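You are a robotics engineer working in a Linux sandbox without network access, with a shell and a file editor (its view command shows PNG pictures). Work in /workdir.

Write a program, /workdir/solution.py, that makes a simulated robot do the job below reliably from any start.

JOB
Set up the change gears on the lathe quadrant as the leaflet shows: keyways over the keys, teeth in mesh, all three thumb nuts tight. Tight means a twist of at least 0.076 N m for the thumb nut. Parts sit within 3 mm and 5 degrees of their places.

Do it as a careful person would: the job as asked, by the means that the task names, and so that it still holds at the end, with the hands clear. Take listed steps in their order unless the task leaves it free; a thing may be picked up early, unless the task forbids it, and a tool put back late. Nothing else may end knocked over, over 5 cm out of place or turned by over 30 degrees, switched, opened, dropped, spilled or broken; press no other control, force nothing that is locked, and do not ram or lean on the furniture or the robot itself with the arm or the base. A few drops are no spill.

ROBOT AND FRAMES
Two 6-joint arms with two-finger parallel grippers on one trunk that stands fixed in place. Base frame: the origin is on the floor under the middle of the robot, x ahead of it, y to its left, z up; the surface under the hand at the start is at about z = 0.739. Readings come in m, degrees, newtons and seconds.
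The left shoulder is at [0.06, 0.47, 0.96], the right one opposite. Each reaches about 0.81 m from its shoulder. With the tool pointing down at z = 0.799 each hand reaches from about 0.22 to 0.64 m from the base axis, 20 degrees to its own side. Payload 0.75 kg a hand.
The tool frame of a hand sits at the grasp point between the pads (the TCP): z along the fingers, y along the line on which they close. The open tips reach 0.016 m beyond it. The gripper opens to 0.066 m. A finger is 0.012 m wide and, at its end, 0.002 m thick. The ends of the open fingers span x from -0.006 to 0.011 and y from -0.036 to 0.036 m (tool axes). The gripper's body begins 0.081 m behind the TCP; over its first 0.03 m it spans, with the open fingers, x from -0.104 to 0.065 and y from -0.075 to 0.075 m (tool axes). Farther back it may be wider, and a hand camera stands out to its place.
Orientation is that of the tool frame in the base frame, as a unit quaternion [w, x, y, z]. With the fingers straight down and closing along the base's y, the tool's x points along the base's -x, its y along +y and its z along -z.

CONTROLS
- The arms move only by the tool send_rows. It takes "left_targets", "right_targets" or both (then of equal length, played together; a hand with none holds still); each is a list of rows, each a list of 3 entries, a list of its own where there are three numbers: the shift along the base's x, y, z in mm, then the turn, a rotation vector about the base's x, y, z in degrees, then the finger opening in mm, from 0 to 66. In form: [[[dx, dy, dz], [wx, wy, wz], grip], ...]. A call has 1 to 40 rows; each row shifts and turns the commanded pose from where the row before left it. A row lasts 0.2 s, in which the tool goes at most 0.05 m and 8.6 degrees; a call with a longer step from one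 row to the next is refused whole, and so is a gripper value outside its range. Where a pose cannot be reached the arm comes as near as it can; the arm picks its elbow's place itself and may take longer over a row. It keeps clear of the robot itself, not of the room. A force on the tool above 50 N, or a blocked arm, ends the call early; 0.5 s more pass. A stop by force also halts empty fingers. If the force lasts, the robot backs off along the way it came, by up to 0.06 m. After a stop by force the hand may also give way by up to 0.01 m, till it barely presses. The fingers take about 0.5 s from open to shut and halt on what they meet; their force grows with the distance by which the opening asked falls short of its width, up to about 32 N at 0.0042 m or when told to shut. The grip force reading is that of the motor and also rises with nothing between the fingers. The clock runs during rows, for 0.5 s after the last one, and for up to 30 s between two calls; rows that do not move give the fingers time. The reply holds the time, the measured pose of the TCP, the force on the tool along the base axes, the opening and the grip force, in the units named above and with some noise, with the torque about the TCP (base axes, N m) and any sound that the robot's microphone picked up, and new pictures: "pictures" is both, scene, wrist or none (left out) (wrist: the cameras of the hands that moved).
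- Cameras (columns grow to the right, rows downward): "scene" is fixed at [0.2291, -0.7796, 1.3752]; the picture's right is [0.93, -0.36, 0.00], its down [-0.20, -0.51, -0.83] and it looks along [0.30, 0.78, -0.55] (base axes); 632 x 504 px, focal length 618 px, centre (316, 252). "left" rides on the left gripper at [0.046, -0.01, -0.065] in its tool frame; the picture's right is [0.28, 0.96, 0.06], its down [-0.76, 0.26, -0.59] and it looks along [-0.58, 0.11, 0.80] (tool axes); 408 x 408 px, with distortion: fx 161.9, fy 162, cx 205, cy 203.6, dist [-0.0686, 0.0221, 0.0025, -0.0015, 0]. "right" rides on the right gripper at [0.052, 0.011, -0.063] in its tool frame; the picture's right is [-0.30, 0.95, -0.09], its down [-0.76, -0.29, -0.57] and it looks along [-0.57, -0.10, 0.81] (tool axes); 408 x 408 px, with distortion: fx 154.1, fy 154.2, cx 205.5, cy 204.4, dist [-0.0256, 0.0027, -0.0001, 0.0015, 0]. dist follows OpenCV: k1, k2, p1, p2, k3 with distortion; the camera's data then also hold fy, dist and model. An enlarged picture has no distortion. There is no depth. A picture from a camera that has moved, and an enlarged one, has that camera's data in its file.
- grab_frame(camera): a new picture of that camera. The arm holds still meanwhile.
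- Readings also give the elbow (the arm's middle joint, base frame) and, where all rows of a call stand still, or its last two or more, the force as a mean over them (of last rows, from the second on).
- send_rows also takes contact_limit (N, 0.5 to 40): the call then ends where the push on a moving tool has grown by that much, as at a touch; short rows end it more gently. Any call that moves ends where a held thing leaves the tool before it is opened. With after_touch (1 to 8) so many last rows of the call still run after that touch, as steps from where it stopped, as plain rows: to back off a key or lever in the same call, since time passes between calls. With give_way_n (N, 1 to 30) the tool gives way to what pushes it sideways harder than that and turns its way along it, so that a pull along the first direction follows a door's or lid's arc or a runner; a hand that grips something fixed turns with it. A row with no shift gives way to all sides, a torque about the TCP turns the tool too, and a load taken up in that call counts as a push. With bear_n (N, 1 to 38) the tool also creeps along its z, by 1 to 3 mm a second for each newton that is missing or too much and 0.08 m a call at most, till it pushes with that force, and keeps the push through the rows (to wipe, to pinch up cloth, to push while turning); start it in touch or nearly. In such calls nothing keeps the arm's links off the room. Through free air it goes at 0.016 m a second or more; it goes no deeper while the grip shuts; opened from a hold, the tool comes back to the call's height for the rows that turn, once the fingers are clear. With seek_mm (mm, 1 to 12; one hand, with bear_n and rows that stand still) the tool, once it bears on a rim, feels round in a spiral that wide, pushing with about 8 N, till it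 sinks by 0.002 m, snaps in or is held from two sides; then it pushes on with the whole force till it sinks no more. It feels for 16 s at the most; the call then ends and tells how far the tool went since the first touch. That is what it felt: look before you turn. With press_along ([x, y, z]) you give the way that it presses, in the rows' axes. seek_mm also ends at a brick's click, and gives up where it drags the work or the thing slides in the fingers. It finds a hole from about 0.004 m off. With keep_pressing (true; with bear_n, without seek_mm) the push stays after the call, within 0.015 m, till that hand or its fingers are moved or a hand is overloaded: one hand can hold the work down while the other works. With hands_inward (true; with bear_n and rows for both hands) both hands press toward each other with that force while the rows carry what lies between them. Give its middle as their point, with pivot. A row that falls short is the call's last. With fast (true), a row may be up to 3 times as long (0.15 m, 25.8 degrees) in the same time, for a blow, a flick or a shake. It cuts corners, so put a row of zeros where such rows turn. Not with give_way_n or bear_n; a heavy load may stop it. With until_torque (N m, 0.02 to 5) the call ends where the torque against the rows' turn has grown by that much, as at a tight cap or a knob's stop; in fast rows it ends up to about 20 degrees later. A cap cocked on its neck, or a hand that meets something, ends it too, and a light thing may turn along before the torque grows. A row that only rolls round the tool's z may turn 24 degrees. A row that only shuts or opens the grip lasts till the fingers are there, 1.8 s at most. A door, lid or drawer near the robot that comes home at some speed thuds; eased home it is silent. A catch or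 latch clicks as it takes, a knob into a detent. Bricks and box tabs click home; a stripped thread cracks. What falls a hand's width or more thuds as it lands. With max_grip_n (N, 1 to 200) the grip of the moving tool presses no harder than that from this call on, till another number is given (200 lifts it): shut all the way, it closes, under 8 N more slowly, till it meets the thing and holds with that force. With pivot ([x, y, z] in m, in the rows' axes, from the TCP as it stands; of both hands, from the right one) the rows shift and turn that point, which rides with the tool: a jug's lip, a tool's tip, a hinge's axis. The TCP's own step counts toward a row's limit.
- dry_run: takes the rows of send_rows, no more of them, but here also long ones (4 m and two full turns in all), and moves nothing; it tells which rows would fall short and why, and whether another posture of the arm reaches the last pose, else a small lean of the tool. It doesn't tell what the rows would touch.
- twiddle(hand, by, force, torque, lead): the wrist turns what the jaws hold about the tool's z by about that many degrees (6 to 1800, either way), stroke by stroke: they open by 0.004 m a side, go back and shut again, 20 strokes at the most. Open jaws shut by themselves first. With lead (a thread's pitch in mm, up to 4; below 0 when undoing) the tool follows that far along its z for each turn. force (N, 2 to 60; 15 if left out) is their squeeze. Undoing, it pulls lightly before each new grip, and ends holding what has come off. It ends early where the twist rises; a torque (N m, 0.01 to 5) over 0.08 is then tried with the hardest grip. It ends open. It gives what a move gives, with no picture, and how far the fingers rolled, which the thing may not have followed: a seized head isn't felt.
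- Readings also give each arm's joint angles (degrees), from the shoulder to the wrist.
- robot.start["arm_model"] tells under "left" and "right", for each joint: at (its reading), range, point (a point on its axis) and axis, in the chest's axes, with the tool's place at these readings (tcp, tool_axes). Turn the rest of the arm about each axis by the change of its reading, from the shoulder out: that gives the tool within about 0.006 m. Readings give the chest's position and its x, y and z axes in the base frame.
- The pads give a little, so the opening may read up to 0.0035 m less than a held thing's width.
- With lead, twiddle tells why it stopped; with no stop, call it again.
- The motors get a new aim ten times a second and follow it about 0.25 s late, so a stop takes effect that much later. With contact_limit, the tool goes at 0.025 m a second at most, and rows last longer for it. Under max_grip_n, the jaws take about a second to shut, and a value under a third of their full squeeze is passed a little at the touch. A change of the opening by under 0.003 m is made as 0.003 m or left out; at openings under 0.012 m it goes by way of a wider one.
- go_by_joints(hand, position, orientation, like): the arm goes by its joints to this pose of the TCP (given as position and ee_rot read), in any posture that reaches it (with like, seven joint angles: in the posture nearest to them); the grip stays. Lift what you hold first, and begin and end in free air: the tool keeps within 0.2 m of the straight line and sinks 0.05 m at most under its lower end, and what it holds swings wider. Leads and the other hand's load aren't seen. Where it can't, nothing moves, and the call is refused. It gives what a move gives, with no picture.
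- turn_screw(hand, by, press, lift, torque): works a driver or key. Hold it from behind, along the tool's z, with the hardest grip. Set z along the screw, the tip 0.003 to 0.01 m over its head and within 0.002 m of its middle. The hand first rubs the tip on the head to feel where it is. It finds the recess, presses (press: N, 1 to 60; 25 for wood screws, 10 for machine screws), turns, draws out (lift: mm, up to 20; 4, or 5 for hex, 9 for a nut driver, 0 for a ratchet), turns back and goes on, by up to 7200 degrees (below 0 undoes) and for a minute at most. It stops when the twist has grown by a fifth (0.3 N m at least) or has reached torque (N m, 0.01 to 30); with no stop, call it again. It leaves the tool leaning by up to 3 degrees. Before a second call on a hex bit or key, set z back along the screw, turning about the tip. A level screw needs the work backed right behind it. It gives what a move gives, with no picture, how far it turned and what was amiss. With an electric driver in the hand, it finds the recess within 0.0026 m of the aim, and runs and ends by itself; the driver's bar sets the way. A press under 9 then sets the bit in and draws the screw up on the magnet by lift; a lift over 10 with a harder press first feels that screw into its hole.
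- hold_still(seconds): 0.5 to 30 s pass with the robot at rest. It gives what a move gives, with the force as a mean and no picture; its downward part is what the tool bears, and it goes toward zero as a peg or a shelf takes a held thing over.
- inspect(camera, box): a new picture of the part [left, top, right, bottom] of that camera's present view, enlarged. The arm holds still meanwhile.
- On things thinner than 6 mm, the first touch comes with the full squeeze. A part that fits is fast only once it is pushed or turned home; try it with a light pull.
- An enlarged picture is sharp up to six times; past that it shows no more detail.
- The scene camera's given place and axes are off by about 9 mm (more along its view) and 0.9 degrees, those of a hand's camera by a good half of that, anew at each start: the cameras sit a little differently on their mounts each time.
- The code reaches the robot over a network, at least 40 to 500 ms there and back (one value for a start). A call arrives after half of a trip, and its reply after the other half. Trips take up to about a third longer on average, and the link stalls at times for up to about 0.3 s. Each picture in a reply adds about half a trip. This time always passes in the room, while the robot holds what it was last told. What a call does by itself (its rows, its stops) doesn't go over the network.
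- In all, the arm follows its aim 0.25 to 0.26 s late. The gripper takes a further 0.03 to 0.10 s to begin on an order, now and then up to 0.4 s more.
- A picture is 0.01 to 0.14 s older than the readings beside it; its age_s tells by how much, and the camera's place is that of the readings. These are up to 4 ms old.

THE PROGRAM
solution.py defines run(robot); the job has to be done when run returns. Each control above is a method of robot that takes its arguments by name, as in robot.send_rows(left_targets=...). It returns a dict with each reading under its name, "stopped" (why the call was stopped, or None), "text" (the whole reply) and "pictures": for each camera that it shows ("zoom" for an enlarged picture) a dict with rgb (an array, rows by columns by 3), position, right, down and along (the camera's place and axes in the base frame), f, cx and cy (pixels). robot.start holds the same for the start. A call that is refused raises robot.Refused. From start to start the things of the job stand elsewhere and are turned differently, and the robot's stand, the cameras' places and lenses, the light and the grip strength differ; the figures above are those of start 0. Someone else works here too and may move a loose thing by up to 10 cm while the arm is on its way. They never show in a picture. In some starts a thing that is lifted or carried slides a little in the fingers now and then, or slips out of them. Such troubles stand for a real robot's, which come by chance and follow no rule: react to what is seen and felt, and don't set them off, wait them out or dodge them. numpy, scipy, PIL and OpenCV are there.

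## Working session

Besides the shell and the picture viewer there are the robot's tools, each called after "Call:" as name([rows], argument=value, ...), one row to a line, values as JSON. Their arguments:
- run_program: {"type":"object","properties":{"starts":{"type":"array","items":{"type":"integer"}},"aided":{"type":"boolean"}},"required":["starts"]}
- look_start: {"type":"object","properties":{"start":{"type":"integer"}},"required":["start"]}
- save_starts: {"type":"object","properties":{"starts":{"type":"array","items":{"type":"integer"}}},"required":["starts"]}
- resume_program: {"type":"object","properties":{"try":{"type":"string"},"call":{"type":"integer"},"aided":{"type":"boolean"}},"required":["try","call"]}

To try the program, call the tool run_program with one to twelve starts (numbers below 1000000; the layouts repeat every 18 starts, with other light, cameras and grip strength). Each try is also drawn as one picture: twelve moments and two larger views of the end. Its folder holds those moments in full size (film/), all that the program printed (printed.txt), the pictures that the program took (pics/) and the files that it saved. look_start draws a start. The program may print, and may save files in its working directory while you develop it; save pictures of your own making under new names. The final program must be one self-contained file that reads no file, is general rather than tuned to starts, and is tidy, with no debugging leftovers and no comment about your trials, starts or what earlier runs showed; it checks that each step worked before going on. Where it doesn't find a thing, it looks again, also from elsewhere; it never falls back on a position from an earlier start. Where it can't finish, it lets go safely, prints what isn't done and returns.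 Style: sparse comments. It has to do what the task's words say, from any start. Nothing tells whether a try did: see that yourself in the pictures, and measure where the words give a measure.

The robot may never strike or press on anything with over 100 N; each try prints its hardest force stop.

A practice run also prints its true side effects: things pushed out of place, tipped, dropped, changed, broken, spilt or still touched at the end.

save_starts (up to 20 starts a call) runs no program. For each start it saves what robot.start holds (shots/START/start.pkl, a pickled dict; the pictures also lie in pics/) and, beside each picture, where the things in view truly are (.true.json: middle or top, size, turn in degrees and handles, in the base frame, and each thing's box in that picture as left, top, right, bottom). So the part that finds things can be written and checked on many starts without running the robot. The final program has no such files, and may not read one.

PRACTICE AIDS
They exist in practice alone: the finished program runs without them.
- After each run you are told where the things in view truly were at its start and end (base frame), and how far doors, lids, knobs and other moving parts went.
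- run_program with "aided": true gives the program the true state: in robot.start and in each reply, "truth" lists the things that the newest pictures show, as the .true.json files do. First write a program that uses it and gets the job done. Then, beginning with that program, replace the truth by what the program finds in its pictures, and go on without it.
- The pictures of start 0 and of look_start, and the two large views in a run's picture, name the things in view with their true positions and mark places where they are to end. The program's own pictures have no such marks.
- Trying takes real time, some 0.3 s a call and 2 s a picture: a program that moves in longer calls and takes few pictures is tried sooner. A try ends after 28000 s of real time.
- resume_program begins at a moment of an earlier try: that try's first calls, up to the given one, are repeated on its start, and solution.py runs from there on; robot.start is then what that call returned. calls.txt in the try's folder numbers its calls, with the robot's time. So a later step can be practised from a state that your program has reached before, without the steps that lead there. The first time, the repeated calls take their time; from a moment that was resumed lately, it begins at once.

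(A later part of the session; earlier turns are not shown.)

```bash
cd /workdir && cat src/d_*.py src/e_*.py
```

```text
from c_shapes import *
#---


# ---------------------------------------------------------------- what is known, and how well

def both(R):
    return np.kron(np.eye(2), R[:3, :3])


def lever(r):
    """Carries a small shift and turn over to a point `r` away."""
    L = np.eye(6)
    L[:3, 3:] = np.radians(np.cross(np.eye(3), r)).T
    return L


class Belief:
    """One Gaussian over the joints' offsets, the cameras' mounts, the kit's size and the things' poses."""
    SIZE = 120

    def __init__(self):
        self.x, self.cov = np.zeros(self.SIZE), np.eye(self.SIZE)
        self.used, self.sightings = 0, []
        self.reserve([0.05])

    @property
    def scale(self):
        return 1 + self.x[0]

    def reserve(self, sigmas):
        block = slice(self.used, self.used + len(sigmas))
        self.used = block.stop
        self.loosen(block, sigmas, forget=True)
        return block

    def loosen(self, block, sigmas, forget=False):
        if forget:
            self.x[block] = self.cov[block] = self.cov[:, block] = 0
        self.cov[block, block] += np.diag(np.square(sigmas))
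        self.prior, self.sightings = (self.x.copy(), inv(self.cov)), []

    def expect(self, camera, q, thing):
        """The thing's pose before the camera, its derivative, and the noise that no fit can undo."""
        (C, dC), (T, dT) = camera.state(q), thing.state(q)
        scale = self.scale if thing.scaled else 1
        seen, A = inv(C) @ T, both(C.T) / np.repeat([scale, 1], 3)[:, None]
        seen[:3, 3] /= scale
        B = A @ lever(T[:3, 3] - C[:3, 3])
        J = A @ dT - B @ dC
        J[:3, 0] = -seen[:3, 3] / scale * thing.scaled
        noise, far = B * np.repeat([0.15, 0.08], 3) ** 2 @ B.T, norm(seen[:3, 3])
        return seen, J, noise + spread(seen, 0.05, 60 * thing.blur, 0.1, thing.blur * far * (1 + far / 600))

    def predict(self, camera, q, thing):
        seen, J, noise = self.expect(camera, q, thing)
        return seen, J @ self.cov @ J.T + noise

    def observe(self, camera, thing, fit):
        self.sightings.append((camera, thing, fit))
        for _ in range(2):
            H, g = self.prior[1].copy(), self.prior[1] @ (self.prior[0] - self.x)
            for camera, thing, fit in self.sightings:
                seen, J, noise = self.expect(camera, fit.views[0].q, thing)
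                W = fit.info @ inv(np.eye(6) + noise @ fit.info)
                H += J.T @ W @ J
                g += J.T @ W @ offset(fit.T, seen)
            self.cov = inv((H + H.T) / 2)
            self.x += self.cov @ g


class Frame:
    """Something whose pose the belief keeps. `blur` is the share by which its apparent size may be off."""
    scaled, blur = True, 0.002

    def __init__(self, belief, base=np.eye(4), sigmas=np.ones(6)):
        self.belief, self.base, self.block = belief, base, belief.reserve(sigmas)

    def state(self, q=None):
        return nudge(self.base, self.belief.x[self.block]), np.eye(Belief.SIZE)[self.block]

    @property
    def pose(self):
        return self.state()[0]

    def put(self, T, shift, rise, turn, tilt=0.02):
        self.base = T
        self.belief.loosen(self.block, [shift, shift, rise, tilt, tilt, turn], forget=True)

    def loosen(self, shift, rise, turn, now=None):
        """Allows that the thing has moved, to about `now` if that is given."""
        if now is not None:
            self.base = nudge(now, -self.belief.x[self.block])
        self.belief.loosen(self.block, [shift, shift, rise, 0, 0, turn])


class Camera(Frame):
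    """The fixed camera, or the one that rides on `arm`."""

    def __init__(self, robot, name, belief, arm=None):
        self.robot, self.name, self.arm = robot, name, arm
        self.wide = View(robot.start["pictures"][name])
        if arm:
            super().__init__(belief, inv(arm.read) @ self.wide.T, [3.5, 3.5, 5, 0.5, 0.5, 0.5])
        else:
            super().__init__(belief, self.wide.T, [8, 8, 8, 0.7, 0.7, 0.7])

    def state(self, q=None):
        M, dM = super().state()
        if not self.arm:
            return M, dM
        T, dT = self.arm.state(q)
        return T @ M, lever(T[:3, :3] @ M[:3, 3]) @ dT + both(T) @ dM

    @property
    def mount(self):
        return super().state()[0]

    def to_view(self, T):
        """A pose of the base frame as the camera sees it, shrunk to the kit's nominal size."""
        T = inv(self.pose) @ T
        return pose(T[:3, 3] / self.belief.scale, T)

    def to_base(self, T):
        return self.pose @ pose(T[:3, 3] * self.belief.scale, T)

    def snap(self, points, margin=0.0):
        """An enlarged picture that takes in these points."""
        size, P = self.wide.size, apply(inv(self.pose), points)
        uv = self.wide.uv(np.vstack([P + (X + Y) * margin, P - (X + Y) * margin])).clip(0, size)
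        half = size / 2 * np.clip(1.05 * (np.ptp(uv, axis=0) / size).max(), 1 / 6, 1)
        middle = np.clip((uv.min(0) + uv.max(0)) / 2, half, size - half)
        box = np.r_[middle - half, middle + half].round().astype(int).tolist()
        view = View(self.robot.inspect(camera=self.name, box=box)["pictures"]["zoom"])
        if self.arm:
            view.q = self.arm.q = self.arm.chain.inverse(view.T @ inv(self.base), self.arm.q)
            for side in (-1, 1):
                tip, back = (view.uv(apply(inv(self.mount), finger(self.arm.opening, side, k))) for k in (0, 1))
                view.hide(np.vstack([tip, tip + 6 * (back - tip)]))
        return view
from d_belief import *
#---


# ---------------------------------------------------------------- the arms

JOINTS = [0, 1, 3, 4, 5, 6]
FRICTION = np.array([0.33, 0.62, 0.5, 0.14, 0.14, 0.33])  # how far each joint trails its command
DOWN = np.diag([-1.0, 1.0, -1.0])


class Chain:
    """Kinematics of one arm."""

    def __init__(self, start, side):
        model = start["arm_model"][side]
        chest = pose(np.array(start["chest position"]) * 1000, np.array(start["chest axes"]).T)
        self.zero, self.range = np.array(model["at"])[JOINTS], np.array(model["range"])[JOINTS]
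        self.points = apply(chest, np.array(model["point"])[JOINTS] * 1000)
        self.axes = unit(np.array(model["axis"])[JOINTS] @ chest[:3, :3].T)
        axes = Rotation.from_matrix(chest[:3, :3] @ np.array(model["tool_axes"]).T).as_matrix()
        self.tool = pose(apply(chest, np.array(model["tcp"]) * 1000), axes)
        self.shoulder, elbow, wrist = self.points[[1, 2, 4]]
        self.wrist, self.length = apply(inv(self.tool), wrist), norm(elbow - self.shoulder) + norm(wrist - elbow)

    def forward(self, q):
        """The tool's pose and its derivative by the joint angles."""
        T, axes, points = np.eye(4), [], []
        for a, p, R in zip(self.axes, self.points, rot(self.axes * (q - self.zero)[:, None])):
            axes.append(T[:3, :3] @ a)
            points.append(apply(T, p))
            T = T @ pose(p - R @ p, R)
        T = T @ self.tool
        return T, np.hstack([np.radians(np.cross(axes, T[:3, 3] - points)), axes]).T

    def stretch(self, T):
        return norm(apply(T, self.wrist) - self.shoulder) / self.length

    def inverse(self, T, q=None):
        out = apply(T, self.wrist) - self.shoulder
        T = pose(T[:3, 3] - out * max(1 - 0.99 / self.stretch(T), 0), T)
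        if q is None:
            q = self.zero.copy()
            q[0] += wrap(heading(out) - heading(self.points[4] - self.shoulder)) * self.axes[0, 2]
            F, J = self.forward(q)
            q[5] = wrap(q[5] + (heading(T[:3, 1]) - heading(F[:3, 1])) * np.sign(J[5, 5]))
        for _ in range(25):
            F, J = self.forward(q)
            error = offset(T, F)
            step = np.linalg.solve(J.T @ J + 1e-4 * np.eye(6), J.T @ error)
            q = q + step * min(1, 25 / (abs(step).max() + 1e-9))
            if abs(step).max() < 0.05:
                break
        return q


class Arm:
    """Moves the tool to true poses. `hold` is the pose of the held `part` in the tool's frame."""
    scaled, blur = False, 0.002

    def __init__(self, robot, side, belief):
        self.robot, self.side, self.belief = robot, side, belief
        self.chain, self.block = Chain(robot.start, side), belief.reserve([1.5, 1.5, 1.5, 3, 3, 3])
        self.sign = np.sign(self.chain.shoulder[1])
        self.note(robot.start)
        upright = norm(rotvec(self.read[:3, :3] @ DOWN)) < 4
        self.command = pose(self.read[:3, 3], DOWN if upright else self.read)
        self.gap, self.bias, self.part, self.hold = min(self.opening, 66), np.zeros(6), None, None
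        self.camera = Camera(robot, side, belief, self)

    def note(self, reply):
        get = lambda name: np.array(reply[f"{self.side}_{name}"])
        self.read = pose(get("position") * 1000, Rotation.from_quat(np.roll(get("ee_rot"), -1)).as_matrix())
        self.q = self.chain.inverse(self.read, get("joint angles")[JOINTS])
        self.opening, self.moment, self.stopped = get("opening") * 1000, get("moment"), reply.get("stopped")

    @property
    def offsets(self):
        return self.belief.x[self.block]

    def state(self, q=None):
        T, J = self.chain.forward((self.q if q is None else q) + self.offsets)
        return T, J @ np.eye(Belief.SIZE)[self.block]

    @property
    def pose(self):
        return self.state()[0]

    def aim(self, p, lean=0.0, roll=0.0, sway=0.0):
        """The tool at `p`, pointing down but for a lean away from the shoulder and a sway across."""
        return pose(p, rot(heading(p - self.chain.shoulder) * Z) @ rot([sway, -lean, 0]) @ rot(roll * Z) @ DOWN)

    def joints_for(self, T):
        q = self.chain.inverse(T) - self.offsets
        return np.r_[q[:5], wrap(q[5])]

    def reaches(self, T, caution=1.0):
        if self.chain.stretch(T) > 0.98 - 0.02 * caution:
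            return False
        q, spare = self.joints_for(T), caution * np.array([5, 3, 5, 5, 5, 20])
        return bool(np.all((q > self.chain.range[:, 0] + spare) & (q < self.chain.range[:, 1] - spare)))

    def facing(self, p, distance, lean=0, roll=0, sway=0):
        """A pose within reach in which the fingers point at `p` from that distance."""
        poses = [self.aim(p, a, roll, sway) @ pose(-distance * Z) for a in range(lean, 56, 5)]
        return next((T for T in poses if self.reaches(T)), poses[-1])

    def play(self, poses, gaps=None, turn=8.2, **options):
        rows = []
        for i, T in enumerate(poses):
            d, self.command = offset(T, self.command), T
            n = int(max(norm(d[:3]) / 45, norm(d[3:]) / turn)) + 1
            rows += [[(d[:3] / n).tolist(), (d[3:] / n).tolist(), float(gaps[i] if gaps else self.gap)]] * n
        for i in range(0, len(rows), 40):
            self.note(self.robot.send_rows(**{f"{self.side}_targets": rows[i:i + 40]}, **options))
            if self.stopped:
                self.command = self.read
                break

    def follow(self, path, learn=0.25):
        last, poses = self.q, []
        for q in path:
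            lead = self.bias + FRICTION * np.clip((q - last) * len(path) / 0.15, -1, 1)
            if not poses and len(path) > 1:
                poses.append(self.chain.forward(last + lead)[0])
            poses.append(self.chain.forward(q + lead)[0])
            last = q
        self.play(poses)
        if self.stopped:
            raise Setback(self.stopped)
        self.bias = np.clip(self.bias + learn * np.clip(last - self.q, -1.5, 1.5), -5, 5)

    def line(self, T, step=6.0, learn=0.25):
        start, q, path = self.pose, self.q + self.offsets, []
        d = offset(T, start)
        n = int(max(norm(d[:3]) / step, norm(d[3:]) / 6)) + 1
        for i in range(n):
            q = self.chain.inverse(nudge(start, d * (i + 1) / n), q)
            path.append(q - self.offsets)
        self.follow(path, learn)

    def swing(self, T):
        """Goes by the joints, but without sagging on the way."""
        change, start, path = self.joints_for(T) - self.q, self.pose[2, 3], []
        n = int(abs(change / [3, 3, 4, 5, 5, 7]).max()) + 3
        speed = np.minimum(np.minimum(np.arange(1, n + 1), np.arange(n, 0, -1)), 3)
        for k in np.cumsum(speed) / speed.sum():
            q = self.q + self.offsets + change * k
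            F = self.chain.forward(q)[0]
            path.append(self.chain.inverse(raised(F, start + k * (T[2, 3] - start) - F[2, 3]), q) - self.offsets)
        self.follow(path)

    def settle(self, T, tolerance, tries=8):
        """The joints stick and slip, so aim again until the tool has come to rest close enough."""
        for i in range(tries):
            self.line(T)
            error = offset(T, self.pose) / [1, 1, 2, 2, 2, 2]
            if max(norm(error[:2]), abs(error[2:]).max()) < tolerance * (1 + i / tries):
                break

    def grip(self, *gaps):
        self.gap = min(gaps[-1], 66)
        self.play([self.command] * len(gaps), np.minimum(gaps, 66).tolist())

    def roll(self, by, lead=0.0, step=7.5, **options):
        turns = np.linspace(0, by, int(np.ceil(abs(by) / step)) + 1)[1:]
        self.play([self.command @ pose(lead * a / 360 * Z) @ spin(a) for a in turns], turn=step + 0.5, **options)

    def clasp(self, width):
        """Shuts the fingers gently and tells whether they hold something that wide."""
        self.grip(*np.maximum(np.arange(min(self.gap, width + 7), width - 7, -3.2), 0), 0)
        return abs(self.opening + 1 - width) < 2.5

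    def release(self, width):
        self.line(self.pose, learn=0)
        self.grip(width - 2, width + 2, width + 6, width + 6)
```

```bash
cd /workdir && cat src/f_*.py
```

```text
from e_arm import *
#---


# ---------------------------------------------------------------- finding the things on the table

TABLE, BOARD, PEG = 739, 12, 20
STAND = (165, 845)  # front and top of the robot's stand
MATCH = 0.4
KIT = [BUSH] * 3 + GEARS + [SPACER] * 2 + [NUT] * 3
PATCHES = list(itertools.product((260, 440, 620), (-440, -220, 0, 220, 440)))
CELL = 4
CELLS = np.stack(np.meshgrid(np.arange(160, 760, CELL), np.arange(-640, 640, CELL), indexing="ij"), -1)


class Part(Frame):
    """`place` is "table", "hand", "stud" or, as long as it is not known, None."""
    blur = 0.005

    def __init__(self, belief, kind):
        super().__init__(belief)
        self.kind, self.points, self.place, self.key_known = kind, kind.points, None, False

    def outline(self, eye):
        return self.kind.outline(eye) if self.key_known or self.kind.teeth else self.kind.body(eye)

    @property
    def middle(self):
        return apply(self.pose, self.kind.height / 2 * Z)


class Quadrant(Frame):
    """The plate with all that has been fitted to it."""
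    points = np.vstack([FOOTPRINT, FOOTPRINT + 22 * Z, STUD_RINGS[:, :3]])

    def __init__(self, belief):
        super().__init__(belief, pose(TABLE * Z))
        self.fitted, self.found = [(BOSS, BOSS_AT)], False

    def seat(self, stud, z, turn=0.0):
        return self.pose @ pose(np.r_[STUDS[stud], z] * self.belief.scale) @ spin(turn)

    @property
    def solids(self):
        return np.vstack([STUD_SOLIDS] + [kind.solids + [x, y, 0, 0, z, z] for kind, (x, y, z) in self.fitted])

    def outline(self, eye):
        edges = [plate_outline(eye)] + [moved(pose(p), kind.body(eye - p)) for kind, p in self.fitted]
        return unhidden(np.vstack(edges), eye, self.solids)


def scan(camera, view, centre, radius, kind, tilt):
    """Likely poses of such a part in a square of the table, with their scores."""
    C, scale, found = camera.pose, camera.belief.scale, []
    n = int(22 * radius / norm(C[:3, 3] - centre)) + 1
    for cell in itertools.product((2 * np.arange(n) + 1 - n) * radius / n, repeat=2):
        P = apply(inv(C), centre + [*cell, 0])
        uv, pixels = view.uv(P), 1.45 * radius / n * view.f / max(P[2], 1)
        if P[2] < 50 or (uv < -pixels).any() or (uv > view.size + pixels).any():
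            continue
        step = max(2, round((2.4 if kind.teeth else 1) * view.f / norm(C[:3, 3] - centre)))
        reach = int(pixels / step) + 1
        for stance in kind.stances(tilt):
            p = centre + [*cell, 0] + stance[:3, 3] * scale
            T = pose(apply(inv(C), p) / scale, inv(C) @ stance)
            edges = kind.sketch(inv(T)[:3, 3])
            _, score, _, at = cv2.minMaxLoc(slide(view, T, edges[::1 + len(edges) // 160], reach, step))
            ray = C[:3, :3] @ view.rays(view.uv(T[:3, 3]) + (np.array(at) - reach) * step)
            found.append((score, pose(C[:3, 3] + ray * (p[2] - C[2, 3]) / ray[2], stance)))
    return sorted(found, key=lambda f: -f[0])


def sight_point(eye, p, z):
    """Where the line of sight through `p` is at that height."""
    return eye + (p - eye) * (z - eye[2]) / (p[2] - eye[2])


def distinct(points, distance):
    kept = []
    for p in points:
        if all(norm(p - other) > distance for other in kept):
            kept.append(p)
    return kept


def likeness(kind, fit):
    """Above MATCH where the fit shows such a part: a gear by its teeth, the rest by edges running every way."""
    view, edges = fit.views[0], kind.marks[len(kind.key):] if kind.teeth else kind.body(inv(fit.T)[:3, 3])
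    (hits, shown), normals = view.support(fit.T, edges), view.project(fit.T, edges)[2]
    if kind.teeth:
        return 0.07 + hits.sum() / max(shown.sum(), 40)
    share = (normals @ circle(1, 0)[:8, :2].T) ** 2
    return (hits @ share / np.maximum(shown @ share, 0.2 * len(edges))).min()


def key_evidence(kind, fit, turns):
    """How well the picture shows the key or keyway at each of these turns of the fitted part."""
    scores = []
    for T in (fit.T @ spin(a) for a in turns):
        edges = unhidden(kind.key, inv(T)[:3, 3], kind.solids)
        hits, shown = fit.views[0].support(T, edges) if len(edges) else (0, 0)
        scores.append(np.sum(hits - 0.3 * shown))
    return np.array(scores)


class Bench:
    """The robot's picture of the table."""

    def __init__(self, robot):
        self.belief = Belief()
        self.arms = [Arm(robot, side, self.belief) for side in ("left", "right")]
        self.scene = Camera(robot, "scene", self.belief)
        self.quadrant = Quadrant(self.belief)
        self.parts = [Part(self.belief, kind) for kind in KIT]
        self.board_map = None

    @property
    def table(self):
        return self.quadrant.pose[2, 3] + FOOT

    @property
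    def missing(self):
        return [part for part in self.parts if not part.place]

    def look(self, camera, thing, tries=12):
        """Measures the thing where it is expected. Gives the fit, or None if it is not there."""
        _, cov = self.belief.predict(camera, None, thing)
        margin = 3 + 3 * np.sqrt(min(cov[0, 0], cov[1, 1]))
        view = camera.snap(apply(thing.pose, thing.points * self.belief.scale), margin)
        if camera.arm and camera.arm.part:
            view.hide(view.uv(apply(camera.to_view(camera.arm.pose @ camera.arm.hold), camera.arm.part.points)))
        guess, cov = self.belief.predict(camera, view.q, thing)
        fit = locate([view], thing.outline, guess, 1.5 * cov + spread(guess, 1, 0.5, 0.5), tries)
        score = fit.score * min(fit.seen / 0.2, 1) if thing is self.quadrant else likeness(thing.kind, fit)
        trace("look", camera, thing, fit, score, guess)
        if score < MATCH:
            return None
        self.belief.observe(camera, thing, fit)
        return fit

    def find_quadrant(self, camera, centre, radius):
        centre, found = np.r_[centre, TABLE], []
        view = camera.snap(around(centre, [radius + 30, radius + 30, 20]))
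        for boss in distinct([T[:3, 3] for _, T in scan(camera, view, centre, radius, BOSS, 0)], 30)[:4]:
            for turn in range(0, 360, 4):
                T = camera.to_view(pose(boss) @ spin(turn) @ pose(-BOSS_AT * self.belief.scale))
                found.append((slide(view, T, self.quadrant.outline(inv(T)[:3, 3])[::3], 3, 4).max(), T))
        found.sort(key=lambda f: -f[0])
        fits = [locate([view], self.quadrant.outline, T, spread(T, 6, 2, 3, 0.05 * norm(T[:3, 3])), 40)
                for _, T in found[:4]]
        best = max(fits, key=lambda fit: fit.merit, default=None)
        if not best or best.score < 0.35:
            return False
        T = camera.to_base(best.T)
        self.quadrant.put(pose(sight_point(camera.pose[:3, 3], T[:3, 3], TABLE), spin(heading(T[:3, 0]))), 20, 9, 5)
        self.belief.observe(camera, self.quadrant, best)
        self.quadrant.found = bool(self.look(camera, self.quadrant))
        return self.quadrant.found

    def snap_unknown(self, camera, points, margin=0.0):
        """A picture in which the parts that are already known are ignored."""
        view, Q = camera.snap(points, margin), camera.to_view(self.quadrant.pose)
        known = [(part.kind, camera.to_view(part.pose)) for part in self.parts if part.place == "table"]
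        for kind, T in known + [(kind, Q @ pose(p)) for kind, p in self.quadrant.fitted]:
            if T[2, 3] > 50:
                view.hide(view.uv(apply(T, kind.points * 0.9)))
        return view

    def identify(self, camera, spot, kinds):
        """The kind of the part at this spot, if any, with its tilt and fit."""
        view, results = self.snap_unknown(camera, [spot + 8 * Z], 48), []
        for kind in kinds:
            for tilt in (0, 30, 60, 90, 180) if kind in (BUSH, NUT) else (0,):
                for _, T in scan(camera, view, spot, 12, kind, tilt)[:1 + (tilt == 90)]:
                    T = camera.to_view(T)
                    cov = spread(T, 1.5, 10 if tilt % 180 else 1, 4, 12)
                    fit = locate([view], kind.outline if kind.teeth else kind.body, T, cov, 20, 2)
                    score = likeness(kind, fit)
                    if score > MATCH:
                        results.append((score + (kind in GEARS) + 0.05 * (tilt == 0), kind, tilt, fit))
        trace("identify", camera, spot, *max(results, key=lambda r: r[0], default=(0,)))
        return max(results, key=lambda r: r[0], default=[None] * 4)[1:]

    def search(self, camera, patches, radius=110):
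        """Looks in these squares of the table for the parts whose place is not known."""
        wanted, proposals, spots = [part.kind for part in self.missing], {}, []
        eye, level = camera.pose[:3, 3], self.table + BOARD
        for centre in (np.r_[patch, level] for patch in patches if wanted):
            view = self.snap_unknown(camera, around(centre, [radius + 25, radius + 25, 20]))
            for kind in dict.fromkeys(wanted):
                for tilt in (0, 80) if kind in (BUSH, NUT) else (0,):
                    proposals.setdefault((kind, tilt), []).extend(scan(camera, view, centre, radius, kind, tilt))
        for (kind, tilt), found in proposals.items():
            found = sorted((f for f in found if f[0] > 0.07 and f[1][0, 3] > CELLS[0, 0, 0]), key=lambda f: -f[0])
            places = distinct([np.r_[apply(T, kind.height / 2 * Z)[:2], level] for _, T in found[:150]], 20)
            spots += [(i + tilt / 25, p) for i, p in enumerate(places[:len(wanted) + 5])]
        for spot in distinct([p for _, p in sorted(spots, key=lambda s: s[0])], 10):
            missing = {part.kind: part for part in self.missing}
            if not missing or self.taken(eye, spot + 8 * Z):
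                continue
            kind, tilt, fit = self.identify(camera, spot, GEARS + [kind for kind in missing if not kind.teeth])
            if kind in missing and not self.taken(eye, apply(camera.to_base(fit.T), kind.height / 2 * Z)):
                T, part = camera.to_base(fit.T), missing[kind]
                rest = self.table + kind.stances(tilt)[0][2, 3] + (BOARD / 2 if kind in (BUSH, NUT) else PEG)
                part.put(pose(sight_point(eye, T[:3, 3], rest), T), 20, 8, 5, 5)
                self.belief.observe(camera, part, fit)
                part.place, part.key_known = "table", False

    def taken(self, eye, p):
        return any(norm(sight_point(eye, p, part.middle[2]) - part.middle) < 0.5 * part.kind.radius + 9
                   for part in self.parts if part.place == "table")

    def map_boards(self, view):
        """Maps the distance to the boards, which are told from the table by their warmer colour."""
        C = inv(self.scene.pose)
        table = np.median(view.sample(view.uv(apply(C @ self.quadrant.pose, FOOTPRINT * [1.15, 1.7, 1]))), axis=0)
        wood, free = np.ones(CELLS.shape[:2], np.uint8), np.ones(CELLS.shape[:2], np.uint8)
        for z in (self.table, self.table + BOARD):
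            uv = view.uv(apply(C, np.dstack([CELLS, np.full(wood.shape, z)])))
            wood &= view.shows(uv) & ((view.sample(uv) - table) @ [0, 1, 0.5] > 0.3)
        wood = cv2.morphologyEx(wood, cv2.MORPH_OPEN, cv2.getStructuringElement(cv2.MORPH_ELLIPSE, (11, 11)))
        for contour in cv2.findContours(wood, cv2.RETR_EXTERNAL, cv2.CHAIN_APPROX_SIMPLE)[0]:
            cv2.fillConvexPoly(free, np.int32(cv2.boxPoints(cv2.minAreaRect(contour)).round()), 0)
        outside, inside = (cv2.distanceTransform(mask, cv2.DIST_L2, 5) for mask in (free, 1 - free))
        self.board_map = CELL * (outside - inside)

    def board_gap(self, P):
        i = np.clip((P[..., :2] - CELLS[0, 0]) / CELL, 0, np.array(CELLS.shape[:2]) - 1).round().astype(int)
        return self.board_map[i[..., 0], i[..., 1]]

    def obstacles(self, but):
        """Upright cylinders (x, y, radius, top) round all things except those at the place `but`."""
        scale, Q, solids = self.belief.scale, self.quadrant.pose, self.quadrant.solids
        plate = np.c_[RIM[::6, :2] * 0.8, np.tile([0, 14, 0, PLATE], (len(RIM[::6]), 1))]
        rows = [[*apply(Q, scale * np.r_[x, y, 0])[:2], r * scale, Q[2, 3] + top * scale]
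                for x, y, _, r, _, top in np.vstack([solids, plate])]
        rows += [[*part.middle[:2], part.kind.radius * scale, apply(part.pose, part.points * scale)[:, 2].max()]
                 for part in self.parts if part.place == "table"]
        return np.array([row for row in rows if norm(row[:2] - but[:2]) > 4])

    def clearance(self, P, obstacles):
        """Room between these points and all else. A gap above a thing counts twice."""
        x, y, radius, top = obstacles.T[:, :, None]
        things = np.maximum(np.hypot(P[:, 0] - x, P[:, 1] - y) - radius, 2 * (P[:, 2] - top))
        height = P[:, 2] - self.table
        boards = np.maximum(self.board_gap(P) - 2, 2 * (height - BOARD))
        stand = np.maximum(P[:, 0] - STAND[0], P[:, 2] - STAND[1]) / 2
        return min(things.min(), boards.min(), stand.min(), 2 * height.min())

    def measure(self, camera, kind, T, shift, tilt, turn):
        """Pose of a part that is about at `T`, from one picture alone; None if it is not there."""
        view = camera.snap(apply(T, kind.points * self.belief.scale), 3 + 2 * shift)
        guess = camera.to_view(T)
        fit = locate([view], kind.outline, guess, spread(guess, shift, tilt, turn), int(20 + 10 * tilt))
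        trace("measure", camera, kind, fit, likeness(kind, fit), guess)
        return camera.to_base(fit.T) if likeness(kind, fit) > MATCH else None

    def study(self, camera, part):
        """Measures a loose part closely, with the way its key points."""
        part.key_known = False
        part.loosen(2, 0.3, 3)
        fit = self.look(camera, part, 30)
        if not fit:
            part.place = None
            raise Setback(f"a {part.kind.name} is not where it was")
        T = part.pose
        if len(part.kind.key):
            turns = np.arange(0, 360, 360 / (part.kind.teeth or 180))
            key = camera.to_base(fit.T @ spin(turns[key_evidence(part.kind, fit, turns).argmax()]))
            T = T @ spin(heading((inv(T) @ key)[:3, 0]))
        part.loosen(0, 0, 1, level(T) if angle(T[:3, 2], Z) < 5 else T)
        part.key_known = True

    def see_fingers(self, arm):
        for gap in (30, 66):
            arm.grip(gap, gap)
            edges = finger_outline(arm.opening)
            view = arm.camera.snap(apply(arm.pose, edges[:, :3]), 8)
            view.hidden[:] = 0
            guess, cov = self.belief.predict(arm.camera, view.q, arm)
            fit = locate([view], lambda eye: edges, guess, cov + spread(guess, 1, 0.3, 0.3), 60)
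            trace("look", arm.camera, arm, fit, fit.score, guess)
            if fit.score > 0.4:
                self.belief.observe(arm.camera, arm, fit)
```

```bash
cd /workdir && cat src/g_*.py
```

```text
from f_bench import *
#---


# ---------------------------------------------------------------- taking and moving things

CRUISE = 105  # height of the tool over the table on its way
LEANS = range(-35, 46, 5)


def grasp(kind, T, scale, turn, lean):
    """The tool's pose for taking the part at `T`, with the fingers leaning toward the heading `turn`."""
    if angle(T[:3, 2], Z) < 12:
        z, depth = kind.grip_z * scale + 4.5 * abs(np.sin(np.radians(lean))), 0
    else:
        z, depth = kind.height / 2 * scale + 1.3, 4 * norm(T[:2, 2])
    pad = np.array([0 if kind is NUT and not depth and not lean else 2.5, 0, 16.2 - depth])
    return pose(apply(T, z * Z), rot(turn * Z) @ rot(-lean * Y) @ DOWN) @ pose(-pad)


def setting(hold):
    """How awkward it is to set down a part that is held like this, and the tool's lean for it."""
    upright = heading(-hold[[2, 0], 2])
    leans = wrap(upright + np.array([0, 90, -90]))
    return min(zip(abs(leans - leans.clip(-35, 40)) + [0, 28, 28], leans.clip(-35, 40)))


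class Hands(Bench):
    """One arm works at a time while the other stands by."""

    def __init__(self, robot):
        super().__init__(robot)
        self.resting = set()

    def nearest_arm(self, p):
        return min(self.arms, key=lambda arm: norm(p[:2] - arm.chain.shoulder[:2]))

    def rise(self, arm):
        lack = self.table + CRUISE - arm.pose[2, 3]
        if lack > 6:
            arm.line(raised(arm.pose, lack))

    def rest(self, arm):
        if arm not in self.resting:
            self.rise(arm)
            arm.swing(arm.aim(np.array([260, 420 * arm.sign, 960])))
            self.resting.add(arm)

    def travel(self, arm, T):
        self.rest(self.arms[arm is self.arms[0]])
        self.resting.discard(arm)
        self.rise(arm)
        lack = self.table + CRUISE - T[2, 3]
        arm.swing(raised(T, max(lack, 0)))
        if lack > 3:
            arm.line(T)

    def clear_view(self):
        for arm in self.arms:
            self.rise(arm)
            arm.line(raised(arm.pose, max(990 - arm.pose[2, 3], 0)), 20)
            arm.swing(arm.aim(np.array([110, 190 * arm.sign, 1000])))
        self.resting.clear()

    def peer(self, p, distance, *posture):
        arm = self.nearest_arm(p)
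        self.travel(arm, arm.facing(p, distance, *posture))
        if arm.gap < 66:
            arm.grip(66)
        return arm.camera

    def locate_quadrant(self):
        self.clear_view()
        if not any(self.find_quadrant(self.scene, (x, 0), 230) for x in (500, 330)) and not any(
                self.find_quadrant(self.peer(np.r_[p, TABLE], 260), p, 130)
                for p in itertools.product((520, 330), (-90, 90))):
            raise Failure("the quadrant cannot be found")

    def watch_quadrant(self, arm, shift=1.0, turn=0.7):
        self.quadrant.loosen(shift, 0.1, turn)
        if not self.look(arm.camera, self.quadrant, int(10 + 8 * turn)):
            self.quadrant.loosen(20, 0.1, 10)
            if not self.look(arm.camera, self.quadrant, 150):
                self.quadrant.found = False
                raise Setback("the quadrant is not where it was")

    def calibrate(self, arm, postures):
        """Looks at the quadrant in several postures, which tells where the hand truly is."""
        seen = 0
        for posture in postures:
            self.travel(arm, arm.facing(self.quadrant.seat("B", PLATE)[:3, 3], *posture))
            seen += bool(self.look(arm.camera, self.quadrant, 80))
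        if seen <= len(postures) / 2:
            self.quadrant.found = False
            raise Setback(f"the {arm.side} camera does not show the quadrant")

    def locate_parts(self):
        """Looks for each lost part round where it was, then over the whole table from two sides."""
        for part in self.missing:
            if not part.place and part.middle[2] > TABLE / 2:
                p = np.r_[part.middle[:2], self.table]
                self.search(self.peer(p, 190), around(p, 62)[::2, :2], 62)
        if self.missing:
            self.clear_view()
            self.search(self.scene, PATCHES)
        for p in sorted(PATCHES, key=lambda p: min(
                (norm(part.middle[:2] - p) for part in self.parts
                 if part.place == "table" and part.kind in [lost.kind for lost in self.missing]), default=0)):
            if self.missing:
                p = np.r_[p, self.table]
                self.search(self.peer(p, 190), around(p, 56)[::2, :2], 56)

    def strain(self, arm, T, opening, obstacles):
        """How ill a pose of the tool suits the arm and the room there is."""
        stretch = arm.chain.stretch(T)
        if stretch > 0.98:
            return np.inf
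        roll = wrap(heading(T[:3, 1]) - 90 - heading(T[:3, 3] - arm.chain.shoulder))
        tight = max(5.5 - self.clearance(apply(T, hand_points(opening)), obstacles), 0)
        return (roll / 75) ** 2 + 300 * max(stretch - 0.92, 0) + 2 * tight ** 2

    def opening_for(self, kind):
        return min(kind.width * self.belief.scale + 10, 66)

    def suits(self, arm, kind, T, obstacles):
        """How ill the tool's pose suits putting a part on its stud."""
        lean = angle(T[:3, 2], -Z)
        return np.inf if lean > 23 else 0.3 * lean + self.strain(arm, T, kind.width * self.belief.scale + 6, obstacles)

    def plan_grasp(self, arm, part, seat=None):
        """The best grasp, as the tool's pose in the part's frame; if it can be, one that also suits the seat."""
        T, options, here = part.pose, [], self.obstacles(part.middle)
        there = None if seat is None else self.obstacles(seat[:3, 3])
        tipped = 12 <= angle(T[:3, 2], Z) <= 168
        for turn in heading(T[:3, 2]) + np.array([0, 180]) if tipped else range(0, 360, 10):
            if part.kind is BUSH and not tipped and abs(wrap(turn - heading(T[:3, 0]), 180)) > 35:
                continue
            for lean in LEANS:
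                G = grasp(part.kind, T, self.belief.scale, turn, lean)
                cost = 0.3 * abs(lean) + self.strain(arm, G, self.opening_for(part.kind), here)
                options.append((cost + 30 + setting(inv(G) @ T)[0], [G]))
                if seat is not None and cost < np.inf and not tipped:
                    end = seat @ inv(T) @ G
                    options.append((cost + self.suits(arm, part.kind, end, there), [G, end]))
        for cost, poses in sorted(options, key=lambda o: o[0]):
            if cost < 400 and all(map(arm.reaches, poses)):
                trace("plan", part.kind.name, arm.side, cost, [(round(angle(G[:3, 2], -Z)), round(arm.chain.stretch(G), 2), round(arm.joints_for(G)[5])) for G in poses])
                return inv(T) @ poses[0]
        raise Setback(f"a {part.kind.name} is out of reach")

    def lower(self, arm, at, z, end):
        """Lowers the tool through the poses `at(z)`, and gives the height that it got to."""
        while True:
            z = max(z - 3.5, end)
            arm.line(at(z), learn=0)
            lag = arm.pose[2, 3] - at(z)[2, 3]
            trace("lower", z, offset(arm.pose, at(z)).round(1))
            if lag > 3.2 or z == end:
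                return z + lag

    def close_in(self, arm, where, depth, look):
        """Brings the open fingers down round a thing, `depth` below its top."""
        look()
        arm.settle(raised(where(), depth + 4), 0.8)
        look()
        T = where()
        arm.line(raised(T, 1), 3, learn=0)
        if arm.pose[2, 3] > T[2, 3] + 4.5:
            raise Setback("the fingers met something")
        arm.settle(T, 0.6, 4)
        trace("close_in", offset(arm.pose, T).round(1))

    def pick(self, part, seat=None):
        arm, kind, scale = self.nearest_arm(part.middle), part.kind, self.belief.scale
        self.study(self.peer(part.middle, 85), part)
        grip, depth = self.plan_grasp(arm, part, seat), kind.height - kind.grip_z
        if angle(part.pose[:3, 2], Z) >= 12:
            depth = kind.radius + 8
        self.travel(arm, raised(part.pose @ grip, depth + 25))
        arm.grip(self.opening_for(kind))

        def look():
            part.loosen(0.7, 0.2, 0.5)
            if not self.look(arm.camera, part):
                raise Setback(f"a {kind.name} has moved")

        self.close_in(arm, lambda: part.pose @ grip, depth, look)
        if not arm.clasp(kind.width * scale):
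            raise Setback(f"the fingers missed a {kind.name}")
        arm.part, arm.hold, part.place = part, inv(arm.pose) @ part.pose, "hand"
        trace("clasp", arm.opening, kind.width * scale)
        arm.line(raised(arm.pose, 15), 2.5, learn=0)
        self.rise(arm)
        self.watch_hold(arm)
        return arm

    def watch_hold(self, arm):
        for doubt in ((1, 2, 3), (4, 12, 15)):
            T = self.measure(arm.camera, arm.part.kind, arm.pose @ arm.hold, *doubt)
            if T is not None:
                arm.hold = inv(arm.pose) @ T
                return
        raise Setback(f"the {arm.part.kind.name} is not seen between the fingers")

    def free_spot(self, arm, kind, way):
        cells = CELLS[::3, ::3].reshape(-1, 2)
        things = np.vstack([self.obstacles(np.zeros(2))[:, :3]] + [apply(T, FOOTPRINT) * [1, 1, 0] for T in way])
        room = np.minimum((norm(cells[:, None] - things[:, :2], axis=2) - things[:, 2]).min(1), self.board_gap(cells))
        lack = np.maximum(kind.radius + 55 - room, 0) + np.maximum(240 - cells[:, 0], 0)
        return cells[(10 * lack + norm(cells - [290, 270 * arm.sign], axis=1)).argmin()]

    def set_aside(self, arm, way=()):
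        """Sets the held part down on the table, upright if the grip allows."""
        part, scale, options = arm.part, self.belief.scale, []
        spot, obstacles = self.free_spot(arm, part.kind, way), self.obstacles(np.zeros(2))
        for turn in range(0, 360, 20):
            T = spin(turn) @ pose(R=rot(-setting(arm.hold)[1] * Y) @ DOWN)
            P = apply(T @ arm.hold, part.kind.points * scale)
            lowest = min(P[:, 2].min(), apply(T, hand_points(arm.opening))[:, 2].min() - 1.5)
            T[:3, 3] = np.r_[spot - P[:, :2].mean(0), self.table - lowest]
            options.append((not arm.reaches(T), self.strain(arm, T, arm.opening + 6, obstacles), T))
        T = min(options, key=lambda o: o[:2])[2]
        self.travel(arm, raised(T, 12))
        arm.settle(raised(T, 6), 1.5, 3)
        self.lower(arm, lambda z: raised(T, z), 6, -2)
        self.let_go(arm, "table")
        self.rise(arm)

    def let_go(self, arm, place):
        part, T = arm.part, arm.pose @ arm.hold
        arm.release(arm.opening + 1)
        if angle(T[:3, 2], Z) < 40:
            part.put(level(T), 3, 2, 5)
        else:
            part.put(T, 3, 2, 5, 10)
        arm.part, part.place = None, place

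    def way_to(self, goals):
        """Poses of the quadrant up to one of the goals, as clear of the boards as can be."""
        start, options = self.quadrant.pose, []
        for (i, goal), bulge in itertools.product(enumerate(goals), range(-45, 46, 15)):
            d = offset(goal, start)
            way = [nudge(start, d * k + np.r_[bulge * np.sin(np.pi * k) * Y, 0, 0, 0])
                   for k in np.linspace(0, 1, int(norm(d[:3]) / 35) + 2)[1:]]
            gaps = np.array([self.board_gap(apply(T, FOOTPRINT * self.belief.scale)).min() for T in way])
            options.append((np.sum(np.maximum(25 - gaps, 0) ** 2) + 2 * abs(bulge) + 100 * i, way))
        return min(options, key=lambda o: o[0])[1]

    def clear_way(self, way):
        hulls = [ConvexHull(apply(T, FOOTPRINT * self.belief.scale)[:, :2]).equations for T in way]
        for part in self.parts:
            if part.place == "table" and min((hull @ np.r_[part.middle[:2], 1]).max() for hull in hulls) < (
                    part.kind.radius + 25) and self.board_gap(part.middle) > -part.kind.radius:
                self.set_aside(self.pick(part), way)

    def slide_quadrant(self, way, handle, z):
        """Slides the quadrant along the way by stud C or what is on it. Gives the arm, still holding on."""
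        scale, start, options = self.belief.scale, self.quadrant.pose, []
        seat = self.quadrant.seat("C", z)
        obstacles = self.obstacles(seat[:3, 3])
        for arm, turn, lean in itertools.product(self.arms, range(-90, 91, 10), range(0, 46, 5)):
            G = grasp(handle, seat, scale, turn, lean)
            end = way[-1] @ inv(start) @ G
            cost = self.strain(arm, G, self.opening_for(handle), obstacles)
            options.append((cost + 0.3 * lean + 300 * max(arm.chain.stretch(end) - 0.9, 0), arm, G, end))
        for cost, arm, G, end in sorted(options, key=lambda o: o[0]):
            if cost < 400 and arm.reaches(G) and arm.reaches(end):
                break
        else:
            raise Failure("the quadrant is out of reach")
        trace("slide", arm.side, cost, angle(G[:3, 2], -Z), heading(G[:3, 2]), arm.chain.stretch(G), arm.chain.stretch(end))
        grip = inv(start) @ G
        self.travel(arm, raised(G, 50))
        arm.grip(self.opening_for(handle))
        self.close_in(arm, lambda: self.quadrant.pose @ grip, 22, lambda: self.watch_quadrant(arm))
        if not arm.clasp(handle.width * scale):
            raise Setback("the fingers missed the quadrant")
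        grip, lead = inv(self.quadrant.pose) @ arm.pose, np.zeros(6)
        for goal in way + way[-1:]:
            arm.line(nudge(goal @ grip, lead), learn=0)
            T = level(arm.pose @ inv(grip))
            self.quadrant.loosen(0, 0, 0, raised(T, self.quadrant.pose[2, 3] - T[2, 3]))
            self.watch_quadrant(arm, 4, 4)
            lead[:2] = np.clip(lead + 0.6 * offset(goal @ grip, arm.pose), -25, 25)[:2]
            trace("sliding", offset(self.quadrant.pose, goal).round(1), offset(arm.pose, goal @ grip).round(1), arm.opening)
        return arm
```

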